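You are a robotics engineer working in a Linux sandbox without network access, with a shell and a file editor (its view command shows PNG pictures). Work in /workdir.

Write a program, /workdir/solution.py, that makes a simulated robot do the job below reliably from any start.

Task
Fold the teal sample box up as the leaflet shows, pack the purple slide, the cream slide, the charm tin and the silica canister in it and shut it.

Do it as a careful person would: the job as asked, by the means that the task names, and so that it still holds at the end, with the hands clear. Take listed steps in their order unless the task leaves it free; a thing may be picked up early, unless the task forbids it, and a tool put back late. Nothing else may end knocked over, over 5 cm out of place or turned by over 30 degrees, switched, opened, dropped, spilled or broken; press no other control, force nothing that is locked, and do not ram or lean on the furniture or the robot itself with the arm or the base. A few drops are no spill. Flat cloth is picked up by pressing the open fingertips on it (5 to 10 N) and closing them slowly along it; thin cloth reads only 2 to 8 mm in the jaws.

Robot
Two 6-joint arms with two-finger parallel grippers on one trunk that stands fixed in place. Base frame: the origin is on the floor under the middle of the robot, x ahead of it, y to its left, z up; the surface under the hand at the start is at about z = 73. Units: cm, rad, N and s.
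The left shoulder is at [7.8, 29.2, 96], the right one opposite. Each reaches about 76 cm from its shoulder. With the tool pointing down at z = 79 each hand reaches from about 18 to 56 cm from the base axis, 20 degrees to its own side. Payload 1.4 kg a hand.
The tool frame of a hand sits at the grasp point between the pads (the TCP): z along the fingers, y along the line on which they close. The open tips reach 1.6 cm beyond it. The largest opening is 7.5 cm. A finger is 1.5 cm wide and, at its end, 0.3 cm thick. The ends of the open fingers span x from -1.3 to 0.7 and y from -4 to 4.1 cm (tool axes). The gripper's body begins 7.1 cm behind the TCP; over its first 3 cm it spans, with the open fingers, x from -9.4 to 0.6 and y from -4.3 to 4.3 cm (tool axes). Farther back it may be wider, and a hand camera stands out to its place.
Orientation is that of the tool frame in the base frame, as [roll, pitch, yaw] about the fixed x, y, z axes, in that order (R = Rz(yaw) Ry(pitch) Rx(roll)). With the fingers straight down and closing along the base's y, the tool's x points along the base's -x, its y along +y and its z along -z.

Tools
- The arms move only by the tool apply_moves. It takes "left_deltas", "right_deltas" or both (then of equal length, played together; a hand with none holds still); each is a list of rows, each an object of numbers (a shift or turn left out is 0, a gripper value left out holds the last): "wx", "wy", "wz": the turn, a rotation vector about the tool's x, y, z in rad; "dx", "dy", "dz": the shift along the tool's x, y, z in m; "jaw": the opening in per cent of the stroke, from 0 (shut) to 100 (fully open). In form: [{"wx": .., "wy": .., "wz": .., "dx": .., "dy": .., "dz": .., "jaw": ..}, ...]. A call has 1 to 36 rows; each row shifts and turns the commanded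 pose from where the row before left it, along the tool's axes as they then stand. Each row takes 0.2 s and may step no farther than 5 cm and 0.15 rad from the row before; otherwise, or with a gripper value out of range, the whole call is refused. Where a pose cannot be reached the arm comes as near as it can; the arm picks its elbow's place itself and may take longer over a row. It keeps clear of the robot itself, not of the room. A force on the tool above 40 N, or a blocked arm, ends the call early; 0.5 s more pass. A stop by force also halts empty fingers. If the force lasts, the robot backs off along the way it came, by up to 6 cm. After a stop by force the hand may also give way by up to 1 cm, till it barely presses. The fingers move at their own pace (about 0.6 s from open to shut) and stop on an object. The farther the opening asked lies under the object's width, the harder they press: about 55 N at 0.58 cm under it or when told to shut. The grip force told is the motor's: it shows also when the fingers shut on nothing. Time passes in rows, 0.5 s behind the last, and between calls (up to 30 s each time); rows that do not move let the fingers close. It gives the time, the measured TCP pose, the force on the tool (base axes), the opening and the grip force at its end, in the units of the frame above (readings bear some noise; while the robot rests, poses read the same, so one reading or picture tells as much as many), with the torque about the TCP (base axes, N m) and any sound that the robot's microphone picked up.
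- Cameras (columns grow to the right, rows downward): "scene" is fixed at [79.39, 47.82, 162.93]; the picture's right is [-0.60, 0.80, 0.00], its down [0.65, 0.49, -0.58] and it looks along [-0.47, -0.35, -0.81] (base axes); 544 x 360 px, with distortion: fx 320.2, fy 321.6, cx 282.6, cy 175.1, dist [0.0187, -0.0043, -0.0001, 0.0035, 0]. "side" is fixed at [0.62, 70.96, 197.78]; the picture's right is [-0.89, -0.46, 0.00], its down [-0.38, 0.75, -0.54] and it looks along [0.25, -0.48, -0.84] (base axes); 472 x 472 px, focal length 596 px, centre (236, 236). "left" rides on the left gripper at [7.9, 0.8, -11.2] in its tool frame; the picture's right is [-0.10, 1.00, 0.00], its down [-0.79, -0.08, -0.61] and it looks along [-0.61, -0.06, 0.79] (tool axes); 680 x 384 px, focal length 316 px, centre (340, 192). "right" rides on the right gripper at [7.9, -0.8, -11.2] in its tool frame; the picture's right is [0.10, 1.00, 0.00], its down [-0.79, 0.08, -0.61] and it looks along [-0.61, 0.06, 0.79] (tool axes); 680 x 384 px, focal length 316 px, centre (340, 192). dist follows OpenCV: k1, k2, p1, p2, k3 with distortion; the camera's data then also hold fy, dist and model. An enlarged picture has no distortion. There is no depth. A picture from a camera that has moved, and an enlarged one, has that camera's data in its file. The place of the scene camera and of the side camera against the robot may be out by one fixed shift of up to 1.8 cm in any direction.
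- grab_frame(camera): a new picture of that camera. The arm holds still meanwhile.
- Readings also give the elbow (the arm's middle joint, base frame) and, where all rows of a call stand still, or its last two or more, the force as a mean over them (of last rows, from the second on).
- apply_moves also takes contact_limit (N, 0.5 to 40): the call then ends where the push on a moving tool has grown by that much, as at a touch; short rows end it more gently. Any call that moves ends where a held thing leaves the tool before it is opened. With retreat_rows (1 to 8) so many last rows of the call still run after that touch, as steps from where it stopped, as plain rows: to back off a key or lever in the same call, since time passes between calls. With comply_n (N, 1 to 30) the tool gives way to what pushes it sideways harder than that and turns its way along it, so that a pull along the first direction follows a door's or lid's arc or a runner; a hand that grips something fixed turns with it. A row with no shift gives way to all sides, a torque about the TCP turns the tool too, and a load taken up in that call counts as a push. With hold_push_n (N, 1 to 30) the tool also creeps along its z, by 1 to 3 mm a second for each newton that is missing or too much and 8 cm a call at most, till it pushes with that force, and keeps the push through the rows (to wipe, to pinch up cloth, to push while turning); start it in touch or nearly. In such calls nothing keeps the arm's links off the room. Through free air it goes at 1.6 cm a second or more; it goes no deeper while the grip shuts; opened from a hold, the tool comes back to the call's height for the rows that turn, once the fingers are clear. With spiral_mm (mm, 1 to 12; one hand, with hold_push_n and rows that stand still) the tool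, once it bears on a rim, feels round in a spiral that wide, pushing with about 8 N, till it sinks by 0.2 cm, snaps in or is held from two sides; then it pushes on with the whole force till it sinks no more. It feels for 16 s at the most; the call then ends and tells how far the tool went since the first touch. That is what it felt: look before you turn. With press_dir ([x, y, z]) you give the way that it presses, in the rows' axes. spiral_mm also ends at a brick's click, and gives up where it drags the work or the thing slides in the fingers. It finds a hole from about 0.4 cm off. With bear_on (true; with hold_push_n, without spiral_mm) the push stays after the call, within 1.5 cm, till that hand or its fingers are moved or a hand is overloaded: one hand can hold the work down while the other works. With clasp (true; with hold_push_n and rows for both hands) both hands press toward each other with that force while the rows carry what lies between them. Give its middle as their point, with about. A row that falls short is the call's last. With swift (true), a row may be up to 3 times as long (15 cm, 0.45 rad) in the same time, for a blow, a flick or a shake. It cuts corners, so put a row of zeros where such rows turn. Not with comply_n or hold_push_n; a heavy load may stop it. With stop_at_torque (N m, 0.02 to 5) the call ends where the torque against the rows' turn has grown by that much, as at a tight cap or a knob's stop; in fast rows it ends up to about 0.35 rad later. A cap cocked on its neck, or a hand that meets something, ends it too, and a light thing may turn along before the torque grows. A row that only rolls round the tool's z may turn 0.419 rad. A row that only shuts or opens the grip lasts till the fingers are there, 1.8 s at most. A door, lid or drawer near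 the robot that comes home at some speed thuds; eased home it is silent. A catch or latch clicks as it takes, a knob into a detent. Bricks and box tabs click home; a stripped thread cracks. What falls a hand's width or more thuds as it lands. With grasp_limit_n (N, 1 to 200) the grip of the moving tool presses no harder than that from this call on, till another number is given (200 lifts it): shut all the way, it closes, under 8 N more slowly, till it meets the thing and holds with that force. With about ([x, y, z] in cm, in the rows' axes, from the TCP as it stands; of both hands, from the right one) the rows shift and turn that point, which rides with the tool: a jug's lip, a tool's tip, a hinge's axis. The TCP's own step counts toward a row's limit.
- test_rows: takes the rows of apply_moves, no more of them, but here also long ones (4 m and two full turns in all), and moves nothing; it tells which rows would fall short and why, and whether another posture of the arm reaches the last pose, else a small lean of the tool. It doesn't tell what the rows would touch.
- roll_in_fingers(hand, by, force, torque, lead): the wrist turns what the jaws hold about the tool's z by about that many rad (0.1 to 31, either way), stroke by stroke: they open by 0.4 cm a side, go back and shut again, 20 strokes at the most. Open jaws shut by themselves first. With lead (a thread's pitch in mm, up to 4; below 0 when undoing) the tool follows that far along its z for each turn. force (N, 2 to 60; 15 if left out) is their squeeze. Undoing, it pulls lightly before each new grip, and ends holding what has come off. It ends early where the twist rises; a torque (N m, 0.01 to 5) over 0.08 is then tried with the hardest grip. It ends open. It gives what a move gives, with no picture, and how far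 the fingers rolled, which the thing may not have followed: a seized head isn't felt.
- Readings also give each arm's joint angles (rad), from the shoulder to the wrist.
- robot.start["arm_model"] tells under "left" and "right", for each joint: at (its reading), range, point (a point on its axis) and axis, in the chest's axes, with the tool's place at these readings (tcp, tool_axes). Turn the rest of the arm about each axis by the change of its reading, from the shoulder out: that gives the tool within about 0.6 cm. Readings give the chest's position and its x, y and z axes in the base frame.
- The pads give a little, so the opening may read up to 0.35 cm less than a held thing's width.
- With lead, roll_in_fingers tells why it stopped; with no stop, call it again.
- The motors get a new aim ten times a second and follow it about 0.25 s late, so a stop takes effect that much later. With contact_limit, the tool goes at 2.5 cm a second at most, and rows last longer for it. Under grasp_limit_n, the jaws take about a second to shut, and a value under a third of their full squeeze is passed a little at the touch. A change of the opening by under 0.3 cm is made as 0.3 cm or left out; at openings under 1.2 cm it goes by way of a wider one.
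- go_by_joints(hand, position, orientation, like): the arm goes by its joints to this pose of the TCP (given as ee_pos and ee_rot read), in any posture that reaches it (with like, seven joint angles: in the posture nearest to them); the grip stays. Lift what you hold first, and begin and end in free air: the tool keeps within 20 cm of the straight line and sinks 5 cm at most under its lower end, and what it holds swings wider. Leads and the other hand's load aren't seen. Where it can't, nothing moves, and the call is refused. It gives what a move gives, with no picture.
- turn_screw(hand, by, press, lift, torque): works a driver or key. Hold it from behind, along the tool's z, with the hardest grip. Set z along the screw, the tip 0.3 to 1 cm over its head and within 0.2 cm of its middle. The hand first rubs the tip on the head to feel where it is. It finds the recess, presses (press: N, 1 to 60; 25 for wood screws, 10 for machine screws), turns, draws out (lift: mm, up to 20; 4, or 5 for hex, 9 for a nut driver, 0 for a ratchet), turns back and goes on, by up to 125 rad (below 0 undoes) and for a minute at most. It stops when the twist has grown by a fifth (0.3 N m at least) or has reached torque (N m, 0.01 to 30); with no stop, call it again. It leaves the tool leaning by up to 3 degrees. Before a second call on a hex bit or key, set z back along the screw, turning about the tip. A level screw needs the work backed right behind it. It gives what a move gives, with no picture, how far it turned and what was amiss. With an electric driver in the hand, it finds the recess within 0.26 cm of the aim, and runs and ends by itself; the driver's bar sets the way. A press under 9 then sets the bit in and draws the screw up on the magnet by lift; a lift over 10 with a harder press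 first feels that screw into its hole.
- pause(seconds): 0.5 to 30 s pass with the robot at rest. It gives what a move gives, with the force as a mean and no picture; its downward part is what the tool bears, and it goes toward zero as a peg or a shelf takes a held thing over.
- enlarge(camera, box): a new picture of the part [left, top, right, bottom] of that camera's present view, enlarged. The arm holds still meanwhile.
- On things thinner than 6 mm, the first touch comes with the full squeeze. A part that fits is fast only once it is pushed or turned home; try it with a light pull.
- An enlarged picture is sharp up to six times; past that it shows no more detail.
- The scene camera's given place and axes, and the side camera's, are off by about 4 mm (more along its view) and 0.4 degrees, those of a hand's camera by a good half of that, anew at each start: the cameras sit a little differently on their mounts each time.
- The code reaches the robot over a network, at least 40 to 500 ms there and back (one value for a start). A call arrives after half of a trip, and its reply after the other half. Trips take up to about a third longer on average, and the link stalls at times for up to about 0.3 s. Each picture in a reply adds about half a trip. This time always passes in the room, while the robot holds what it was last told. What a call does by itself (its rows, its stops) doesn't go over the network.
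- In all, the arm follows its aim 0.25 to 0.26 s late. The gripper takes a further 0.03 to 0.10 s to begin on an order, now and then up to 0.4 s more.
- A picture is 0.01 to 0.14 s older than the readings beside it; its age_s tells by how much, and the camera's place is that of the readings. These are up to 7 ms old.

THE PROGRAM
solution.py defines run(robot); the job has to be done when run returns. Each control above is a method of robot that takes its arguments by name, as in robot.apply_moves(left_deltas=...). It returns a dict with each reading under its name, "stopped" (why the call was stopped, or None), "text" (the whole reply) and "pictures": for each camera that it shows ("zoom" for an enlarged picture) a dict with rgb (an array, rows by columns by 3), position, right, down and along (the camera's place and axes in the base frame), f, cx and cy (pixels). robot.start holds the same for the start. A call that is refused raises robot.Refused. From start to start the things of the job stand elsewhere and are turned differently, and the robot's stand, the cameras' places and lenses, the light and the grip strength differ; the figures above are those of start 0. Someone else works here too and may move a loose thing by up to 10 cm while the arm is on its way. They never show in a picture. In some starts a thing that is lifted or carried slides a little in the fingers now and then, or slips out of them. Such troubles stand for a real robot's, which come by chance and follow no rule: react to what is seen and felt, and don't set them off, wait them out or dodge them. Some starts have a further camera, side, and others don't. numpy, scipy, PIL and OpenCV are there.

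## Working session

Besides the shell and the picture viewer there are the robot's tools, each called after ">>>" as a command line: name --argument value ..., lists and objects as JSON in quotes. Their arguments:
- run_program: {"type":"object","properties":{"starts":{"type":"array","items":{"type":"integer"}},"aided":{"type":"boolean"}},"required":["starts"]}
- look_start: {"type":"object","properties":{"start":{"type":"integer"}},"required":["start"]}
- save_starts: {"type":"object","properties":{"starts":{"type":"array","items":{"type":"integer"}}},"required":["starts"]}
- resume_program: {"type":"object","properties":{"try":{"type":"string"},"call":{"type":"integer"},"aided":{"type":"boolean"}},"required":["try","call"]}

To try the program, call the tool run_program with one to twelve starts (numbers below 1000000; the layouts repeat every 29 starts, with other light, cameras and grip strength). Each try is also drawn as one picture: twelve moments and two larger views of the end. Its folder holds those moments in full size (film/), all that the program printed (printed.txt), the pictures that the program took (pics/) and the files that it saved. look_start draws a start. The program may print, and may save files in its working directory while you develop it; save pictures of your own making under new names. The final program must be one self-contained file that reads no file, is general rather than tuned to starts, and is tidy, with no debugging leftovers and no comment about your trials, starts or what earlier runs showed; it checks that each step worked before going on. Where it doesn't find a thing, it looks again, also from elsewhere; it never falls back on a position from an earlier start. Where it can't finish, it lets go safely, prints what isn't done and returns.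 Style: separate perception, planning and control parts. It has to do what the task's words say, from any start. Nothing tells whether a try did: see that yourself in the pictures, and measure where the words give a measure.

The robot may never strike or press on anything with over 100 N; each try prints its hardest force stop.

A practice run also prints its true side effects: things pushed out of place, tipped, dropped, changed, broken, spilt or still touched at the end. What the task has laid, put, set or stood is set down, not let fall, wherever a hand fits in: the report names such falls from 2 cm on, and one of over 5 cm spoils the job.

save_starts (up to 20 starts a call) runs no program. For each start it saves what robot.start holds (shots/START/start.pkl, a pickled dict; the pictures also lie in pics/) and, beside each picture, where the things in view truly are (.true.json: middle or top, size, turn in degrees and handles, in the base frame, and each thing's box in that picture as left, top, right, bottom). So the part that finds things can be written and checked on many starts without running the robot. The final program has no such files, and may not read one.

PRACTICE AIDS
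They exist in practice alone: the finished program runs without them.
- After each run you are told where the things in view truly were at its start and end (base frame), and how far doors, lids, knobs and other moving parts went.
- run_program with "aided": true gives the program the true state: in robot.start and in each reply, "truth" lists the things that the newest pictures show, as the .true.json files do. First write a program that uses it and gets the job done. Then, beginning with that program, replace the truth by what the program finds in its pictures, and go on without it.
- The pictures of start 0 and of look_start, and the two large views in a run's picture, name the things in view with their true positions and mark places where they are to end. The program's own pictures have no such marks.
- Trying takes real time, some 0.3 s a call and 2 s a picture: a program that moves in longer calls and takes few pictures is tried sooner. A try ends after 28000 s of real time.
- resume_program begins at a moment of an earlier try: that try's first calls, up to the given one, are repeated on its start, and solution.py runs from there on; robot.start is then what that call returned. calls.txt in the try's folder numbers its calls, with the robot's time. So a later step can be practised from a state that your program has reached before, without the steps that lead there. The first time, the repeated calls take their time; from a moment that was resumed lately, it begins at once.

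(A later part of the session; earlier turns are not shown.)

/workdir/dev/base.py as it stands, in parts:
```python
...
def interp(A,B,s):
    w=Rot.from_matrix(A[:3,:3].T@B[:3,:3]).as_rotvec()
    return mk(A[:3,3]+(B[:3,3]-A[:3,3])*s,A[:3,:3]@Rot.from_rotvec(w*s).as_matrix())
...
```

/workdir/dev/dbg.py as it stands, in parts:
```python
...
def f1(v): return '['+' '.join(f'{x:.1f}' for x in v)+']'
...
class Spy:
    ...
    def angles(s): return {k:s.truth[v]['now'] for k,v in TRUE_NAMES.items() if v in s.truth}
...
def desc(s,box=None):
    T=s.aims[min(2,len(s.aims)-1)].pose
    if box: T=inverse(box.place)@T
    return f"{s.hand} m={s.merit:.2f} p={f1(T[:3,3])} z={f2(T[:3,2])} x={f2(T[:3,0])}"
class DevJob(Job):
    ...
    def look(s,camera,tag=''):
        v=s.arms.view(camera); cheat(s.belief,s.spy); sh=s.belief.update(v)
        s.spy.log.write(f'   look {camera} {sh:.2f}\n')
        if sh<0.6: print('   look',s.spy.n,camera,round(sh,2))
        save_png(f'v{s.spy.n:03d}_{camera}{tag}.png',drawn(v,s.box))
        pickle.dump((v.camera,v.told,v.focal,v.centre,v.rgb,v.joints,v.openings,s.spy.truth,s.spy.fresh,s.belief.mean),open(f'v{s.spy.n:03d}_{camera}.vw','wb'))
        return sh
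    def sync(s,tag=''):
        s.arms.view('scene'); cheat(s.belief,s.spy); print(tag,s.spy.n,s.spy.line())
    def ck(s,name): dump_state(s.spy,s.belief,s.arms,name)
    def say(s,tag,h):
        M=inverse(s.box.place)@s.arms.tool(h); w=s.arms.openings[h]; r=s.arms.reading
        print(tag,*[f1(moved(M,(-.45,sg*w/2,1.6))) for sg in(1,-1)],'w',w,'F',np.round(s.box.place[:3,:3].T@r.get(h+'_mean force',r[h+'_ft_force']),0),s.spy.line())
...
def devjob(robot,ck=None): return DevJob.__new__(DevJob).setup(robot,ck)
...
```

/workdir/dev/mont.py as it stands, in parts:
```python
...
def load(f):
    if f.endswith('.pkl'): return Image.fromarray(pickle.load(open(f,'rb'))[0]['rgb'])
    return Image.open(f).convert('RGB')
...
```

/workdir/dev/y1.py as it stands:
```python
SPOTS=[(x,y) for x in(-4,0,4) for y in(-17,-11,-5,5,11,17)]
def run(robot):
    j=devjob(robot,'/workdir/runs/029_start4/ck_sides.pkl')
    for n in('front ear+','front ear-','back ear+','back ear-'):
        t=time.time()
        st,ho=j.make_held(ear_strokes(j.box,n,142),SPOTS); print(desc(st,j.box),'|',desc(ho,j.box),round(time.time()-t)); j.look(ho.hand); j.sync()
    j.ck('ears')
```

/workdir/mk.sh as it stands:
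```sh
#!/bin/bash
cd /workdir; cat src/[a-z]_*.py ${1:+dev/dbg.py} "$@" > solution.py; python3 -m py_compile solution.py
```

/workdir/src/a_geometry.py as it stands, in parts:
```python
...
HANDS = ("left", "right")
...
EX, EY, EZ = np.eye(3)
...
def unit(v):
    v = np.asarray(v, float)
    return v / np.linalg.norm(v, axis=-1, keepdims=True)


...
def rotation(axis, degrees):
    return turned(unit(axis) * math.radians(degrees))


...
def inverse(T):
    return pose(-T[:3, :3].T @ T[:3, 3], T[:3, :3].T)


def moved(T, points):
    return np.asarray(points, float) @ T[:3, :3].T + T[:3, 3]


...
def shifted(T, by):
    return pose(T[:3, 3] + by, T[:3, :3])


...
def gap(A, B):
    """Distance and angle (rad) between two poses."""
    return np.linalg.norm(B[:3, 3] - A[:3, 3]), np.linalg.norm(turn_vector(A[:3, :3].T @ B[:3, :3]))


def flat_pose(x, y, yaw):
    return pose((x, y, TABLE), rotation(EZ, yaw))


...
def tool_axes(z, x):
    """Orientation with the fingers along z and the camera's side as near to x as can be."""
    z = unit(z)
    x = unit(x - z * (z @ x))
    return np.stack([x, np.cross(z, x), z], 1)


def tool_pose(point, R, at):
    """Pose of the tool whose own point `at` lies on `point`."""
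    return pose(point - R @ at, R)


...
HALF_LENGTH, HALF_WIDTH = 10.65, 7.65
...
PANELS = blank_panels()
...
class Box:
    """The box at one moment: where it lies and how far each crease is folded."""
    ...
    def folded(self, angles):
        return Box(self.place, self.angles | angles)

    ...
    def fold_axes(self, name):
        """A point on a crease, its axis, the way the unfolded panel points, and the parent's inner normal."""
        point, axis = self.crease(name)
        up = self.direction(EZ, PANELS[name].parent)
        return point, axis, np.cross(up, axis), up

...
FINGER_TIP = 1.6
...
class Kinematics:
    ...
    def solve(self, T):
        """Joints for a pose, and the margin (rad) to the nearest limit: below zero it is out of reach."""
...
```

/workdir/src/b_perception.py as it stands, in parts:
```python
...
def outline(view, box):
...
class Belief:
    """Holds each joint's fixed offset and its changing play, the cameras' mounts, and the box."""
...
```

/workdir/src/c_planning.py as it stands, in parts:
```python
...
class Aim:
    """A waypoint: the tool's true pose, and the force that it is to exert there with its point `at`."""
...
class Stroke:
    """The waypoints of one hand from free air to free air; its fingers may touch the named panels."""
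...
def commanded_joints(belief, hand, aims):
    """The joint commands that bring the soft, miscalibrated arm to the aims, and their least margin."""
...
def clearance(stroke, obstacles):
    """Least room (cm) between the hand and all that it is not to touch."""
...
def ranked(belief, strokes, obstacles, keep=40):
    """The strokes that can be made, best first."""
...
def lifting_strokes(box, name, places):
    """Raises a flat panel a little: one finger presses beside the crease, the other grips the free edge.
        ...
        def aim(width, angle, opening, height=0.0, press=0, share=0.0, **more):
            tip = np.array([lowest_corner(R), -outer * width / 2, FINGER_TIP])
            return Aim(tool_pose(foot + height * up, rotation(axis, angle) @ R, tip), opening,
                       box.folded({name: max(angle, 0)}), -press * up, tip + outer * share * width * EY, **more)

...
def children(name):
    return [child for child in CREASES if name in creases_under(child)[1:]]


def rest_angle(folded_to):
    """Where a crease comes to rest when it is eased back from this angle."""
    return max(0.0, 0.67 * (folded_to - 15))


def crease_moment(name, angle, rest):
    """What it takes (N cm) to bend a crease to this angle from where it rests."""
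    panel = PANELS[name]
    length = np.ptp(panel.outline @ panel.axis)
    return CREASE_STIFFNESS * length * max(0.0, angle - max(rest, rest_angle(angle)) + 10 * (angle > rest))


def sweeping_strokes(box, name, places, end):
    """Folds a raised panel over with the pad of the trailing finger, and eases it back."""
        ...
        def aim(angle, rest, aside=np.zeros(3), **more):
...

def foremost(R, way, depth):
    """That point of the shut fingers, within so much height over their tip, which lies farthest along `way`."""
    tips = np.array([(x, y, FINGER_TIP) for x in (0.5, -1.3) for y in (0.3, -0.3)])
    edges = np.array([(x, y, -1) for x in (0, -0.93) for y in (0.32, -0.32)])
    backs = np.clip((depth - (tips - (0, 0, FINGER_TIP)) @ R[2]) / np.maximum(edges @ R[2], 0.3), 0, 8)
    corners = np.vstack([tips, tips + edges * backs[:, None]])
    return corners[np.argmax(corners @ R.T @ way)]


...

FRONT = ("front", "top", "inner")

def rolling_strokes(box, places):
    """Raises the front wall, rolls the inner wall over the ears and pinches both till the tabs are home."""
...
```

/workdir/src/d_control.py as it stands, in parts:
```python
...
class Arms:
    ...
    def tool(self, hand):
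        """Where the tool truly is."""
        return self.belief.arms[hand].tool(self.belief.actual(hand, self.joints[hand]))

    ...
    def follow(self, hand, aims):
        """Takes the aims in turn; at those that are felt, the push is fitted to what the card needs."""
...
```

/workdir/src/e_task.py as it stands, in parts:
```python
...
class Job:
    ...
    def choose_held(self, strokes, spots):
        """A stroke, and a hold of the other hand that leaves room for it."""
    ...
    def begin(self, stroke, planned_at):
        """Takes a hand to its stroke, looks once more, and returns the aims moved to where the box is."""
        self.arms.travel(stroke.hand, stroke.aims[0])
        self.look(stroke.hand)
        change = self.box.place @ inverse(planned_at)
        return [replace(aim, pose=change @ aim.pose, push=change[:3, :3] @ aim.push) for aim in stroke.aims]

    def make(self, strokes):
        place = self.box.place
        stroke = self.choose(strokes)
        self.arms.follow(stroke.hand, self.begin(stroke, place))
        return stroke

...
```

```bash
cd /workdir
python - <<'E'
s=open('src/c_planning.py').read()
a=s.index('def foremost'); b=s.index('FRONT = (')
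new='''SHUT_FINGERS = np.array([(x, side * (0.3 + 0.32 * back), FINGER_TIP - back) for back in np.arange(0, 7, 0.25)
                         for x in np.linspace(0.5, -1.3 - 0.93 * back, 4) for side in (1, -1)])
TIP = np.array([0, 0, FINGER_TIP])


def touching(box, name, R, spot, rest, off=0.0, **more):
    """The aim at which the shut fingers, their tip over a spot (x, y) of a panel, meet its outer face."""
    frame, panel = box.frames[name], PANELS[name]
    local = (SHUT_FINGERS - TIP) @ R.T @ frame[:3, :3] + (*spot, 0)
    over = ((local[:, :2] > panel.outline.min(0)) & (local[:, :2] < panel.outline.max(0))).all(1)
    first = np.argmax(np.where(over, local[:, 2], -9))
    lever = np.cross(local[first] - (*panel.hinge, 0), EZ) @ (*panel.axis, 0)
    push = frame[:3, 2] * crease_moment(name, box.angles[name], rest) / max(lever, 2)
    tip = moved(frame, (*spot, -local[first, 2] - off))
    return Aim(tool_pose(tip, R, TIP), 0, box, push, SHUT_FINGERS[first], **more)


def raised(aim, by, **changes):
    return replace(aim, **dict(pose=shifted(aim.pose, by * EZ), push=np.zeros(3), wait=0, pace=2, feel=False) | changes)


def ear_strokes(box, name, end):
    """Carries an ear round its upright crease, then stands its side wall up again.

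    The fingers meet the ear low and far out: a push high up would tip the wall in and jam the ear on the floor.
    """
    side, first = PANELS[name].parent, box.angles[name]
    box = box.folded({side: 84})
    point, axis, out, inward = box.fold_axes(name)
    sx, sy = np.sign(PANELS[name].hinge)
    for hand, lean, overhang, facing in itertools.product(HANDS, (18, 27, 36), (-15, -5, 5, 15, 25), (35, 60, 90)):
        fingers = -EZ - out * math.tan(math.radians(lean)) - inward * (1, 1, 0) * math.tan(math.radians(overhang))
        R = tool_axes(fingers, rotation(axis, facing) @ inward)

        def on_ear(angle, rest, **more):
            height, radius = (np.interp(angle, (40, 100), ends) for ends in ((1.7, 3.0), (4.5, 4.2)))
            spot = sx * (HALF_LENGTH + height), sy * (7.33 + radius)
            return touching(box.folded({name: angle}), name, R, spot, rest, **more)

        def on_side(angle, **more):
            return touching(box.folded({side: angle, name: rest}), side, R, (sx * 14.8, sy * 4.5), 80, **more)

        rest = rest_angle(end)
        ready = on_ear(first, first, off=1.8)
        aims = [raised(ready, 6), ready]
        aims += [on_ear(angle, first, pace=0.7, feel=angle > 60) for angle in np.linspace(first, end, 9)]
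        aims += [on_ear(end, first, feel=True, wait=2)]
        aims += [on_ear(angle, rest) for angle in np.linspace(end, rest - 25, 5)[1:]]
        ready = on_side(66, off=0.7)
        aims += [raised(aims[-1], 4.5), raised(ready, 3.2), ready, on_side(88, pace=0.7, wait=1), on_side(72, off=0.5)]
        aims += [raised(aims[-1], 4)]
        contact = moved(inverse(aims[3].box.frames[name]) @ aims[3].pose, aims[3].at)
        tipping = (abs(contact[0]) - HALF_LENGTH) / (abs(contact[1]) - 7.33)
        yield Stroke(hand, aims, (side, *children(side)), merit=-2 * max(0, tipping - 0.4) - abs(facing - 60) / 200)


'''
open('src/c_planning.py','w').write(s[:a]+new+s[b:])
E
cat > tmp/t1.py <<'E'
for f in ('src/a_geometry.py','src/b_perception.py','src/c_planning.py','src/d_control.py','src/e_task.py','dev/dbg.py'): exec(open('/workdir/'+f).read())
st=pickle.load(open('shots/4/start.pkl','rb')); B=Belief(st); none=np.zeros((0,3))
for cx in (38,41,43):
    box=Box(flat_pose(cx,0,180),{'side+':80,'side-':80})
    for n in ('front ear+','front ear-','back ear+','back ear-'):
        t=time.time(); r=ranked(B,ear_strokes(box,n,146),none,6)
        print(cx,n,f'{time.time()-t:.1f}s',len(r),desc(r[0],box) if r else None, f1(r[0].aims[3].at) if r else '')
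E
python tmp/t1.py
```

```text
38 front ear+ 0.6s 0 None 
38 front ear- 0.7s 6 left m=-0.04 p=[-12.5 -12.7 2.8] z=[-0.35 0.55 -0.76] x=[0.61 0.75 0.26] [0.5 0.9 -0.1]
38 back ear+ 0.7s 0 None 
38 back ear- 0.7s 6 right m=-0.04 p=[-12.5 12.7 2.8] z=[-0.35 -0.55 -0.76] x=[0.61 -0.75 0.26] [0.5 -0.9 -0.1]
41 front ear+ 0.6s 0 None 
41 front ear- 0.5s 6 left m=-0.04 p=[-12.5 -12.7 2.8] z=[-0.35 0.55 -0.76] x=[0.61 0.75 0.26] [0.5 0.9 -0.1]
41 back ear+ 0.4s 0 None 
41 back ear- 0.4s 6 right m=-0.04 p=[-12.5 12.7 2.8] z=[-0.35 -0.55 -0.76] x=[0.61 -0.75 0.26] [0.5 -0.9 -0.1]
43 front ear+ 0.4s 0 None 
43 front ear- 0.4s 6 left m=-0.04 p=[-12.5 -12.7 2.8] z=[-0.35 0.55 -0.76] x=[0.61 0.75 0.26] [0.5 0.9 -0.1]
43 back ear+ 0.4s 0 None 
43 back ear- 0.4s 6 right m=-0.04 p=[-12.5 12.7 2.8] z=[-0.35 -0.55 -0.76] x=[0.61 -0.75 0.26] [0.5 -0.9 -0.1]
```

```bash
cd /workdir && cat > tmp/t2.py <<'E'
exec(open('tmp/t1.py').read().split('for cx')[0])
box=Box(flat_pose(41,0,180),{'side+':80,'side-':80})
for s in ear_strokes(box,'front ear+',146):
    if s.hand=='left' :
        q,m=commanded_joints(B,s.hand,s.aims)
        ms=B.arms['left'].solve(np.array([a.pose for a in s.aims]))[1]
        if m>-0.1: print(desc(s,box),round(m,2),ms.argmin(),round(clearance(s,none),1))
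E
python tmp/t2.py | head -50
```

```text
left m=-0.50 p=[14.0 -12.5 2.7] z=[0.38 0.42 -0.82] x=[-0.18 0.91 0.38] -0.09 17 0.1
left m=-0.38 p=[13.1 -12.7 2.7] z=[0.35 0.55 -0.76] x=[-0.23 0.83 0.50] -0.1 17 0.8
```

```bash
cd /workdir && sed -i 's/(-15, -5, 5, 15, 25), (35, 60, 90)):/(-15, -5, 5, 15, 25), (50, 75, 100, 125)):/; s/ - abs(facing - 60) \/ 200)/ - abs(facing - 75) \/ 200 - abs(overhang + 5) \/ 150)/' src/c_planning.py && python tmp/t1.py; python tmp/t2.py | head -30
```

```text
38 front ear+ 0.6s 6 left m=-0.32 p=[12.6 -12.8 2.9] z=[0.07 0.59 -0.81] x=[0.64 0.59 0.49] [-1.3 -0.6 0.6]
38 front ear- 0.6s 6 left m=-0.24 p=[-12.1 -12.8 3.0] z=[0.07 0.59 -0.81] x=[0.68 0.57 0.47] [0.5 0.3 1.6]
38 back ear+ 0.6s 6 right m=-0.32 p=[12.6 12.8 2.9] z=[0.07 -0.59 -0.81] x=[0.64 -0.59 0.49] [-1.3 0.6 0.6]
38 back ear- 0.6s 6 right m=-0.25 p=[-12.1 12.8 3.0] z=[0.07 -0.59 -0.81] x=[0.68 -0.57 0.47] [0.5 -0.3 1.6]
41 front ear+ 0.5s 6 left m=-0.25 p=[12.8 -12.8 2.9] z=[-0.07 0.59 -0.81] x=[0.69 0.61 0.38] [-1.5 -0.4 1.4]
41 front ear- 0.5s 6 left m=-0.31 p=[-12.1 -12.7 2.9] z=[-0.21 0.57 -0.79] x=[0.72 0.64 0.28] [0.5 0.8 0.1]
41 back ear+ 0.5s 6 right m=-0.25 p=[12.8 12.8 2.9] z=[-0.07 -0.59 -0.81] x=[0.69 -0.61 0.38] [-1.5 0.4 1.4]
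41 back ear- 0.5s 6 right m=-0.31 p=[-12.1 12.7 2.9] z=[-0.21 -0.57 -0.79] x=[0.72 -0.64 0.28] [0.5 -0.8 0.1]
43 front ear+ 0.5s 6 left m=-0.25 p=[12.8 -12.8 2.9] z=[-0.07 0.59 -0.81] x=[0.69 0.61 0.38] [-1.5 -0.4 1.4]
43 front ear- 0.5s 6 left m=-0.31 p=[-12.1 -12.7 2.9] z=[-0.21 0.57 -0.79] x=[0.72 0.64 0.28] [0.5 0.8 0.1]
43 back ear+ 0.6s 6 right m=-0.25 p=[12.8 12.8 2.9] z=[-0.07 -0.59 -0.81] x=[0.69 -0.61 0.38] [-1.5 0.4 1.4]
43 back ear- 0.6s 6 right m=-0.31 p=[-12.1 12.7 2.9] z=[-0.21 -0.57 -0.79] x=[0.72 -0.64 0.28] [0.5 -0.8 0.1]
left m=-1.61 p=[12.2 -12.3 3.2] z=[-0.25 0.30 -0.92] x=[0.25 0.94 0.24] -0.06 17 2.0
left m=-1.20 p=[12.7 -12.3 3.1] z=[-0.25 0.30 -0.92] x=[0.62 0.78 0.09] 0.33 1 2.1
left m=-1.43 p=[12.6 -12.3 3.2] z=[-0.08 0.31 -0.95] x=[0.21 0.94 0.29] -0.02 17 2.0
left m=-0.91 p=[13.2 -12.3 3.1] z=[-0.08 0.31 -0.95] x=[0.61 0.77 0.20] 0.42 17 2.0
left m=-1.34 p=[13.1 -12.3 3.1] z=[0.08 0.31 -0.95] x=[0.15 0.94 0.32] 0.01 17 1.9
left m=-1.78 p=[13.7 -12.3 3.0] z=[0.08 0.31 -0.95] x=[0.58 0.76 0.30] 0.46 17 1.9
left m=-1.19 p=[13.8 -12.3 2.9] z=[0.25 0.30 -0.92] x=[0.09 0.94 0.33] 0.03 17 1.5
left m=-1.73 p=[14.0 -12.3 2.9] z=[0.25 0.30 -0.92] x=[0.51 0.77 0.39] 0.5 17 0.7
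left m=-0.98 p=[15.0 -12.3 2.7] z=[0.40 0.28 -0.87] x=[0.03 0.95 0.32] 0.06 17 -0.0
left m=-1.64 p=[14.2 -12.3 2.8] z=[0.40 0.28 -0.87] x=[0.42 0.79 0.45] 0.47 16 -0.3
left m=-1.36 p=[12.1 -12.5 3.1] z=[-0.23 0.44 -0.87] x=[0.29 0.88 0.37] 0.03 17 1.9
left m=-0.32 p=[12.7 -12.5 3.0] z=[-0.23 0.44 -0.87] x=[0.66 0.72 0.19] 0.3 1 2.0
left m=-1.15 p=[12.6 -12.6 3.1] z=[-0.08 0.45 -0.89] x=[0.23 0.87 0.43] 0.05 17 1.8
left m=-0.70 p=[12.7 -12.6 3.0] z=[-0.08 0.45 -0.89] x=[0.65 0.70 0.30] 0.44 1 1.9
left m=-0.99 p=[13.2 -12.6 3.0] z=[0.08 0.45 -0.89] x=[0.15 0.87 0.46] 0.06 17 1.8
left m=-1.55 p=[12.9 -12.6 3.0] z=[0.08 0.45 -0.89] x=[0.60 0.69 0.40] 0.55 17 1.8
left m=-0.87 p=[13.8 -12.5 2.9] z=[0.23 0.44 -0.87] x=[0.07 0.88 0.47] 0.08 17 1.6
left m=-1.51 p=[13.2 -12.5 2.9] z=[0.23 0.44 -0.87] x=[0.53 0.69 0.49] 0.58 17 0.9
left m=-0.78 p=[14.4 -12.5 2.7] z=[0.38 0.42 -0.82] x=[-0.02 0.89 0.45] 0.1 17 0.1
left m=-1.31 p=[14.0 -12.5 2.7] z=[0.38 0.42 -0.82] x=[0.43 0.71 0.56] 0.55 16 -0.3
left m=-0.19 p=[12.1 -12.7 3.0] z=[-0.21 0.57 -0.79] x=[0.34 0.80 0.49] 0.1 17 1.7
left m=-0.32 p=[12.8 -12.7 2.9] z=[-0.21 0.57 -0.79] x=[0.71 0.64 0.28] 0.29 1 1.9
left m=-0.82 p=[12.4 -12.8 3.0] z=[-0.07 0.59 -0.81] x=[0.26 0.79 0.55] 0.1 17 1.7
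left m=-0.25 p=[12.8 -12.8 2.9] z=[-0.07 0.59 -0.81] x=[0.69 0.61 0.38] 0.43 1 1.9
left m=-0.75 p=[12.7 -12.8 2.9] z=[0.07 0.59 -0.81] x=[0.16 0.79 0.59] 0.12 17 1.7
left m=-0.32 p=[12.6 -12.8 2.9] z=[0.07 0.59 -0.81] x=[0.64 0.59 0.49] 0.56 18 1.7
left m=-0.70 p=[13.0 -12.7 2.8] z=[0.21 0.57 -0.79] x=[0.05 0.80 0.60] 0.13 17 1.5
left m=-1.18 p=[13.1 -12.7 2.8] z=[0.21 0.57 -0.79] x=[0.57 0.59 0.58] 0.66 17 1.3
left m=-0.65 p=[13.4 -12.7 2.7] z=[0.35 0.55 -0.76] x=[-0.06 0.82 0.57] 0.12 17 0.5
left m=-1.11 p=[13.9 -12.7 2.6] z=[0.35 0.55 -0.76] x=[0.45 0.61 0.65] 0.63 16 0.3
```

```bash
cd /workdir && sed -i 's/ear_strokes(j.box,n,142)/ear_strokes(j.box,n,146)/' dev/y1.py && ./mk.sh dev/y1.py
```

```text
(no output)
```

>>> resume_program --try "029_start4" --call 97 --aided true

```text
start 4: the program ran to its end; ended at 496 s after 73 calls; force stops 0; side effects: none; picture: runs/034_start4/film.png
truly, at the start (base frame, cm): teal sample box middle [41.2, 5.8, 73.1], turned -179.0 degrees; purple slide middle [29.1, 44.7, 75.2], turned -108.0 degrees; teal sample box inside top [41.2, 5.6, 73.3], turned -179.0 degrees; cream slide middle [52.5, 45.4, 75.2], turned 34.0 degrees; charm tin middle [26.9, -25.5, 74.1], turned 13.0 degrees; silica canister middle [43.0, -36.8, 74.5], turned 57.0 degrees; teal sample box inner wall middle [41.0, 22.9, 73.1], turned to -0.0 degrees (shut 90.0, open 0.0); teal sample box right front ear middle [27.5, 15.8, 73.1], turned to -0.0 degrees (shut 90.0, open 0.0); teal sample box wall top middle [41.0, 19.7, 73.1], turned to -0.0 degrees (shut 90.0, open 0.0); teal sample box front wall middle [41.1, 16.4, 73.1], turned to -0.0 degrees (shut 90.0, open 0.0); teal sample box right side middle [27.6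, 5.6, 73.1], turned to 0.0 degrees (shut 90.0, open 0.0); teal sample box right back ear middle [27.8, -4.7, 73.1], turned to 0.0 degrees (shut 90.0, open 0.0); teal sample box right lid wing middle [29.1, -15.5, 73.1], turned to 0.0 degrees (shut 90.0, open 0.0); teal sample box left front ear middle [54.7, 16.2, 73.1], turned to -0.0 degrees (shut 90.0, open 0.0); teal sample box back wall middle [41.4, -4.8, 73.1], turned to -0.0 degrees (shut 90.0, open 0.0); teal sample box lid middle [41.5, -14.9, 73.1], turned to -0.0 degrees (shut 90.0, open 0.0)
truly, at the end (base frame, cm): teal sample box middle [41.1, 5.7, 73.1], turned -178.0 degrees; purple slide middle [29.1, 44.7, 75.2], turned -108.0 degrees; teal sample box inside top [41.1, 5.5, 73.3], turned -178.0 degrees; cream slide middle [52.5, 45.4, 75.2], turned 34.0 degrees; charm tin middle [26.9, -25.5, 74.1], turned 13.0 degrees; silica canister middle [43.0, -36.8, 74.5], turned 57.0 degrees; teal sample box left front ear middle [49.2, 13.9, 76.6], turned to 77.6 degrees (shut 90.0, open 0.0); teal sample box left side middle [52.3, 6.0, 76.1], turned to 80.0 degrees (shut 90.0, open 0.0); teal sample box front wall middle [40.8, 16.3, 73.2], turned to 0.0 degrees (shut 90.0, open 0.0); teal sample box wall top middle [40.7, 19.6, 73.2], turned to -0.0 degrees (shut 90.0, open 0.0); teal sample box right front ear middle [32.3, 13.5, 76.7], turned to 76.6 degrees (shut 90.0, open 0.0); teal sample box left back ear middle [49.7, -2.2, 76.5], turned to 73.3 degrees (shut 90.0, open 0.0); teal sample box inner wall middle [40.6, 22.9, 73.2], turned to -0.0 degrees (shut 90.0, open 0.0); teal sample box right side middle [29.8, 5.4, 76.0], turned to 76.6 degrees (shut 90.0, open 0.0); teal sample box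 back wall middle [41.4, -4.9, 73.2], turned to 0.0 degrees (shut 90.0, open 0.0); teal sample box right back ear middle [32.8, -2.5, 76.7], turned to 76.7 degrees (shut 90.0, open 0.0)
truly, parts that move: teal sample box inner wall turns from 90 (shut) to 0 (open) degrees: -0 at the start, -0 to -0 on the way, -0 at the end; teal sample box right front ear turns from 90 (shut) to 0 (open) degrees: -0 at the start, -1.2 to 144.2 on the way, 76.6 at the end; teal sample box wall top turns from 90 (shut) to 0 (open) degrees: -0 at the start, -0 to -0 on the way, -0 at the end; teal sample box front wall turns from 90 (shut) to 0 (open) degrees: -0 at the start, -0 to 0.1 on the way, 0 at the end; teal sample box right side turns from 90 (shut) to 0 (open) degrees: 0 at the start, 0 to 81.2 on the way, 76.6 at the end; teal sample box right back ear turns from 90 (shut) to 0 (open) degrees: 0 at the start, -1.2 to 143.4 on the way, 76.7 at the end; teal sample box right lid wing turns from 90 (shut) to 0 (open) degrees: 0 at the start, 0 to 0.1 on the way, 0.1 at the end; teal sample box left front ear turns from 90 (shut) to 0 (open) degrees: -0 at the start, -0.4 to 147.2 on the way, 77.6 at the end
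left m=-0.26 p=[12.9 -12.7 2.9] z=[-0.07 0.59 -0.81] x=[0.69 0.61 0.38] | right m=-0.02 p=[0.1 -5.2 2.2] z=[0.23 -0.44 -0.87] x=[0.41 -0.77 0.50] 21
 115 [41.1 5.7 -178.0] s+=80 s-=79 fe+=77 be+=-1
   look 123 left 0.24
left m=-0.30 p=[-12.2 -12.8 3.0] z=[-0.07 0.59 -0.81] x=[0.71 0.60 0.37] | right m=0.00 p=[-3.9 4.9 1.9] z=[-0.22 0.14 -0.97] x=[0.82 -0.51 -0.26] 22
 134 [41.1 5.7 -178.0] s+=80 s-=80 fe+=77 fe-=78 be+=-1
right m=-0.25 p=[12.9 12.7 2.9] z=[-0.07 -0.59 -0.81] x=[0.69 -0.61 0.38] | left m=0.00 p=[0.1 -4.9 1.9] z=[-0.23 -0.12 -0.97] x=[0.85 0.45 -0.26] 21
 152 [41.1 5.7 -178.0] s+=77 s-=80 fe+=77 fe-=78 be+=77
right m=-0.31 p=[-12.2 12.7 2.9] z=[-0.21 -0.57 -0.79] x=[0.72 -0.64 0.28] | left m=0.00 p=[-4.0 -5.1 1.9] z=[0.01 0.26 -0.97] x=[-0.03 -0.97 -0.26] 20
 170 [41.1 5.7 -178.0] s+=77 s-=80 fe+=77 fe-=78 be+=77 be-=73
CK ears call 170
```

```bash
cd /workdir && cat > dev/y1.py <<'E'
SPOTS=[(x,y) for x in(-4,0,4) for y in(5,11,17)]
def run(robot):
    j=devjob(robot,'/workdir/runs/034_start4/ck_ears.pkl')
    st=j.make(lifting_strokes(j.box,'inner',(-2,0,2))); print(desc(st,j.box)); j.look(st.hand); j.sync(); j.ck('inner')
    place=j.box.place
    st,ho=j.choose_held(rolling_strokes(j.box,(-1,0,1)),SPOTS); print(desc(st,j.box),'|',desc(ho,j.box))
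    j.arms.follow(ho.hand,j.begin(ho,place))
    aims=j.begin(st,place)
    for i,a in enumerate(aims):
        j.arms.follow(st.hand,[a]); t=j.spy.angles(); M=inverse(j.box.place)@j.arms.tool(st.hand); w=j.arms.openings[st.hand]
        print(i,[round(a.box.angles[n]) for n in FRONT],[round(t[n]) for n in (*FRONT,'side+','side-','front ear+','front ear-')],*[f1(moved(M,(-.45,sg*w/2,1.6))[1:]) for sg in(1,-1)],f'g{gap(j.arms.commands[st.hand],j.arms.poses[st.hand])[0]:.1f}')
    j.look(st.hand); j.sync()
E
./mk.sh dev/y1.py
```

```text
(no output)
```

>>> resume_program --try "034_start4" --call 170 --aided true

```text
start 4: the program ran to its end; ended at 572 s after 41 calls; force stops 0; side effects: sample box is still touched; sample box inner is still touched; picture: runs/035_start4/film.png
truly, at the start (base frame, cm): teal sample box middle [41.2, 5.8, 73.1], turned -179.0 degrees; purple slide middle [29.1, 44.7, 75.2], turned -108.0 degrees; teal sample box inside top [41.2, 5.6, 73.3], turned -179.0 degrees; cream slide middle [52.5, 45.4, 75.2], turned 34.0 degrees; charm tin middle [26.9, -25.5, 74.1], turned 13.0 degrees; silica canister middle [43.0, -36.8, 74.5], turned 57.0 degrees; teal sample box inner wall middle [41.0, 22.9, 73.1], turned to -0.0 degrees (shut 90.0, open 0.0); teal sample box right front ear middle [27.5, 15.8, 73.1], turned to -0.0 degrees (shut 90.0, open 0.0); teal sample box wall top middle [41.0, 19.7, 73.1], turned to -0.0 degrees (shut 90.0, open 0.0); teal sample box front wall middle [41.1, 16.4, 73.1], turned to -0.0 degrees (shut 90.0, open 0.0); teal sample box right side middle [27.6, 5.6, 73.1], turned to 0.0 degrees (shut 90.0, open 0.0); teal sample box right back ear middle [27.8, -4.7, 73.1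], turned to 0.0 degrees (shut 90.0, open 0.0); teal sample box right lid wing middle [29.1, -15.5, 73.1], turned to 0.0 degrees (shut 90.0, open 0.0); teal sample box left front ear middle [54.7, 16.2, 73.1], turned to -0.0 degrees (shut 90.0, open 0.0); teal sample box back wall middle [41.4, -4.8, 73.1], turned to -0.0 degrees (shut 90.0, open 0.0); teal sample box lid middle [41.5, -14.9, 73.1], turned to -0.0 degrees (shut 90.0, open 0.0)
truly, at the end (base frame, cm): teal sample box middle [41.0, 6.2, 73.1], turned -178.0 degrees; purple slide middle [29.1, 44.7, 75.2], turned -108.0 degrees; teal sample box inside top [41.0, 6.0, 73.3], turned -178.0 degrees; cream slide middle [52.5, 45.4, 75.2], turned 34.0 degrees; charm tin middle [26.9, -25.5, 74.1], turned 13.0 degrees; silica canister middle [43.0, -36.8, 74.5], turned 57.0 degrees; teal sample box inner wall middle [40.8, 12.5, 81.6], turned to 2.3 degrees (shut 90.0, open 0.0); teal sample box wall top middle [40.8, 14.7, 79.2], turned to 51.8 degrees (shut 90.0, open 0.0); teal sample box back wall middle [41.3, -4.4, 73.2], turned to 0.2 degrees (shut 90.0, open 0.0); teal sample box front wall middle [40.8, 14.4, 76.1], turned to 79.3 degrees (shut 90.0, open 0.0); teal sample box right back ear middle [32.9, -2.0, 76.5], turned to 76.4 degrees (shut 90.0, open 0.0); teal sample box left back ear middle [49.6, -1.8, 76.5], turned to 73.0 degrees (shut 90.0, open 0.0); teal sample box right front ear middle [32.5, 13.4, 76.6], turned to 87.2 degrees (shut 90.0, open 0.0); teal sample box left front ear middle [49.1, 13.9, 76.6], turned to 87.1 degrees (shut 90.0, open 0.0); teal sample box right side middle [29.8, 5.9, 76.1], turned to 80.3 degrees (shut 90.0, open 0.0); teal sample box left side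 middle [52.2, 6.5, 76.1], turned to 79.9 degrees (shut 90.0, open 0.0)
truly, parts that move: teal sample box inner wall turns from 90 (shut) to 0 (open) degrees: -0 at the start, -1.2 to 13.9 on the way, 2.3 at the end; teal sample box right front ear turns from 90 (shut) to 0 (open) degrees: -0 at the start, -1.2 to 144.2 on the way, 87.2 at the end; teal sample box wall top turns from 90 (shut) to 0 (open) degrees: -0 at the start, -0 to 83.9 on the way, 51.8 at the end; teal sample box front wall turns from 90 (shut) to 0 (open) degrees: -0 at the start, -0.2 to 94.4 on the way, 79.3 at the end; teal sample box right side turns from 90 (shut) to 0 (open) degrees: 0 at the start, 0 to 81.2 on the way, 80.3 at the end; teal sample box right back ear turns from 90 (shut) to 0 (open) degrees: 0 at the start, -1.2 to 143.4 on the way, 76.4 at the end; teal sample box right lid wing turns from 90 (shut) to 0 (open) degrees: 0 at the start, 0 to 0.1 on the way, 0.1 at the end; teal sample box left front ear turns from 90 (shut) to 0 (open) degrees: -0 at the start, -0.4 to 147.2 on the way, 87.1 at the end
   look 173 left 0.52
left m=-0.07 p=[2.1 -16.9 1.7] z=[-0.26 0.03 -0.97] x=[0.97 0.01 -0.26]
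   look 180 left 0.52
 181 [40.9 6.3 -178.0] top=6 inner=-1 s+=77 s-=80 fe+=76 fe-=77 be+=76 be-=73
CK inner call 181
left m=0.00 p=[-0.3 -20.8 1.3] z=[-0.00 0.64 -0.77] x=[1.00 -0.00 -0.00] | right m=-0.03 p=[0.0 5.5 1.8] z=[-0.02 -0.50 -0.87] x=[0.03 0.87 -0.50]
0 [0, 6, -1] [0, 6, -1, 77, 80, 76, 77] [-21.3 5.2] [-21.3 5.2] g0.1
1 [0, 6, -1] [0, 6, -1, 77, 80, 76, 77] [-21.5 0.2] [-21.5 0.2] g0.3
2 [0, 6, -1] [0, 6, -1, 77, 80, 76, 77] [-20.5 -0.0] [-20.5 -0.0] g0.8
3 [10, 10, 4] [0, 9, 1, 77, 80, 76, 77] [-20.4 0.7] [-20.4 0.7] g2.0
4 [19, 14, 10] [4, 20, 9, 77, 80, 76, 77] [-19.5 3.5] [-19.5 3.5] g2.5
5 [29, 19, 15] [11, 37, 14, 77, 80, 76, 77] [-16.8 5.8] [-16.8 5.8] g2.0
6 [39, 23, 21] [21, 49, 13, 77, 80, 76, 77] [-14.6 7.2] [-14.6 7.2] g1.9
7 [48, 28, 26] [29, 63, 12, 77, 80, 76, 77] [-12.3 7.9] [-12.3 7.9] g1.7
8 [58, 32, 32] [37, 74, 12, 77, 80, 76, 77] [-10.2 8.0] [-10.2 8.0] g1.5
9 [62, 38, 38] [52, 76, 10, 75, 78, 77, 78] [-12.9 4.6] [-7.8 8.6] g0.7
10 [72, 43, 43] [59, 84, 10, 75, 76, 85, 83] [-11.5 4.0] [-6.3 7.8] g0.8
11 [82, 46, 46] [70, 83, 10, 76, 77, 103, 100] [-10.1 3.7] [-4.8 7.4] g1.3
12 [91, 50, 50] [94, 64, 6, 79, 80, 118, 117] [-7.7 4.1] [-3.5 7.2] g1.3
13 [91, 58, 58] [94, 64, 9, 80, 80, 119, 119] [-7.6 4.5] [-3.8 6.8] g1.8
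14 [91, 66, 66] [94, 64, 11, 80, 80, 120, 120] [-7.5 5.0] [-4.1 6.6] g2.4
15 [91, 74, 74] [94, 67, 8, 80, 80, 122, 121] [-7.4 5.6] [-4.6 6.6] g3.3
16 [91, 82, 82] [94, 69, 6, 80, 81, 124, 123] [-7.1 6.1] [-5.2 6.4] g3.6
17 [91, 88, 88] [94, 70, 4, 80, 81, 124, 123] [-6.6 6.2] [-5.4 6.3] g3.5
18 [91, 90, 90] [94, 71, 4, 81, 81, 124, 124] [-5.4 6.4] [-5.4 6.4] g3.8
19 [91, 90, 90] [94, 72, 5, 81, 81, 124, 124] [-7.9 6.2] [-5.4 6.3] g4.2
20 [91, 90, 90] [79, 52, 2, 80, 80, 87, 87] [-9.0 9.1] [-6.5 9.1] g0.6
 211 [41.0 6.2 -178.0] front=79 top=52 inner=2 s+=80 s-=80 fe+=87 fe-=87 be+=76 be-=73
```

```bash
cd /workdir
cat > dev/y1.py <<'E'
SPOTS=[(x,y) for x in(-4,0,4) for y in(11,17,-11,-17)]
def run(robot):
    j=devjob(robot,'/workdir/runs/029_start4/ck_sides.pkl'); place=j.box.place
    st,ho=j.choose_held(sweeping_strokes(j.box,'side+',(0,),135),SPOTS); print(desc(st,j.box),'|',desc(ho,j.box))
    j.arms.follow(ho.hand,j.begin(ho,place))
    aims=j.begin(st,place); h=st.hand
    j.arms.follow(h,aims[:14]); j.say('135',h); a=aims[13]; n=unit(a.push)
    for f in (4,7,10,14,18):
        j.arms.follow(h,[replace(a,push=n*f,feel=False,wait=3)]); j.say(f'f{f}',h)
    j.arms.follow(h,[replace(x,pace=.4) for x in aims[13:]]); j.sync()
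E
./mk.sh dev/y1.py
```

```text
(no output)
```

>>> resume_program --try "029_start4" --call 97 --aided true

```text
start 4: the program ran to its end; ended at 351 s after 25 calls; force stops 0; side effects: sample box back is still touched; sample box lid is still touched; picture: runs/036_start4/film.png
truly, at the start (base frame, cm): teal sample box middle [41.2, 5.8, 73.1], turned -179.0 degrees; purple slide middle [29.1, 44.7, 75.2], turned -108.0 degrees; teal sample box inside top [41.2, 5.6, 73.3], turned -179.0 degrees; cream slide middle [52.5, 45.4, 75.2], turned 34.0 degrees; charm tin middle [26.9, -25.5, 74.1], turned 13.0 degrees; silica canister middle [43.0, -36.8, 74.5], turned 57.0 degrees; teal sample box inner wall middle [41.0, 22.9, 73.1], turned to -0.0 degrees (shut 90.0, open 0.0); teal sample box right front ear middle [27.5, 15.8, 73.1], turned to -0.0 degrees (shut 90.0, open 0.0); teal sample box wall top middle [41.0, 19.7, 73.1], turned to -0.0 degrees (shut 90.0, open 0.0); teal sample box front wall middle [41.1, 16.4, 73.1], turned to -0.0 degrees (shut 90.0, open 0.0); teal sample box right side middle [27.6, 5.6, 73.1], turned to 0.0 degrees (shut 90.0, open 0.0); teal sample box right back ear middle [27.8, -4.7, 73.1], turned to 0.0 degrees (shut 90.0, open 0.0); teal sample box right lid wing middle [29.1, -15.5, 73.1], turned to 0.0 degrees (shut 90.0, open 0.0); teal sample box left front ear middle [54.7, 16.2, 73.1], turned to -0.0 degrees (shut 90.0, open 0.0); teal sample box back wall middle [41.4, -4.8, 73.1], turned to -0.0 degrees (shut 90.0, open 0.0); teal sample box lid middle [41.5, -14.9, 73.1], turned to -0.0 degrees (shut 90.0, open 0.0)
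truly, at the end (base frame, cm): teal sample box middle [41.4, 5.7, 73.1], turned -179.0 degrees; purple slide middle [29.1, 44.7, 75.2], turned -108.0 degrees; teal sample box inside top [41.4, 5.5, 73.3], turned -179.0 degrees; cream slide middle [52.5, 45.4, 75.2], turned 34.0 degrees; charm tin middle [26.9, -25.5, 74.1], turned 13.0 degrees; silica canister middle [43.0, -36.8, 74.5], turned 57.0 degrees; teal sample box back wall middle [41.5, -5.0, 73.1], turned to 0.0 degrees (shut 90.0, open 0.0); teal sample box right back ear middle [30.5, -4.7, 76.1], turned to -1.1 degrees (shut 90.0, open 0.0); teal sample box right side middle [30.5, 5.6, 76.1], turned to 84.3 degrees (shut 90.0, open 0.0); teal sample box lid middle [41.6, -15.1, 73.1], turned to 0.0 degrees (shut 90.0, open 0.0); teal sample box right front ear middle [30.3, 15.8, 76.1], turned to -1.1 degrees (shut 90.0, open 0.0); teal sample box right lid wing middle [29.2, -15.5, 73.2], turned to 0.2 degrees (shut 90.0, open 0.0); teal sample box left back ear middle [52.8, -4.5, 76.0], turned to -0.4 degrees (shut 90.0, open 0.0); teal sample box front wall middle [41.3, 16.3, 73.2], turned to 0.2 degrees (shut 90.0, open 0.0); teal sample box left side middle [52.6, 5.8, 76.1], turned to 79.2 degrees (shut 90.0, open 0.0); teal sample box left lid wing middle [54.1, -15.3, 73.2], turned to 0.1 degrees (shut 90.0, open 0.0)
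truly, parts that move: teal sample box inner wall turns from 90 (shut) to 0 (open) degrees: -0 at the start, -0 to -0 on the way, -0 at the end; teal sample box right front ear turns from 90 (shut) to 0 (open) degrees: -0 at the start, -14 to -0 on the way, -1.1 at the end; teal sample box wall top turns from 90 (shut) to 0 (open) degrees: -0 at the start, -0 to -0 on the way, -0 at the end; teal sample box front wall turns from 90 (shut) to 0 (open) degrees: -0 at the start, -0 to 0.2 on the way, 0.2 at the end; teal sample box right side turns from 90 (shut) to 0 (open) degrees: 0 at the start, 0 to 143 on the way, 84.3 at the end; teal sample box right back ear turns from 90 (shut) to 0 (open) degrees: 0 at the start, -14.1 to 0 on the way, -1.1 at the end; teal sample box right lid wing turns from 90 (shut) to 0 (open) degrees: 0 at the start, 0 to 0.2 on the way, 0.2 at the end; teal sample box left front ear turns from 90 (shut) to 0 (open) degrees: -0 at the start, -0.4 to -0 on the way, -0.4 at the end
left m=0.00 p=[8.4 -0.5 7.1] z=[-0.30 0.50 -0.81] x=[-0.17 -0.87 -0.47] | right m=-0.00 p=[4.2 10.9 2.2] z=[0.42 -0.26 -0.87] x=[0.73 -0.46 0.50]
135 [0.7 0.3 6.2] [7.8 0.3 3.5] w 7.5 F [ 3. -2.  3.] [41.0 5.7 -178.0] s+=135 s-=79 fe+=-1 be+=-1
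f4 [0.7 0.3 6.2] [7.7 0.3 3.5] w 7.5 F [ 4. -1.  2.] [41.0 5.7 -178.0] s+=135 s-=79 fe+=-1 be+=-1
f7 [0.6 0.2 6.1] [7.6 0.2 3.4] w 7.5 F [ 6. -1.  4.] [41.0 5.7 -178.0] s+=137 s-=79 fe+=-3 be+=-3
f10 [0.4 0.1 6.0] [7.4 0.2 3.3] w 7.5 F [ 6. -1.  5.] [41.0 5.7 -178.0] s+=139 s-=79 fe+=-6 be+=-6
f14 [0.3 0.0 5.9] [7.2 0.1 3.1] w 7.5 F [ 8. -1.  7.] [41.1 5.7 -178.0] s+=141 s-=79 fe+=-10 be+=-10
f18 [-0.2 -0.2 6.0] [6.7 -0.1 3.1] w 7.5 F [10.  0.  7.] [41.4 5.7 -179.0] s+=143 s-=79 fe+=-14 be+=-14
 122 [41.4 5.7 -179.0] s+=84 s-=79 fe+=-1 be+=-1
```

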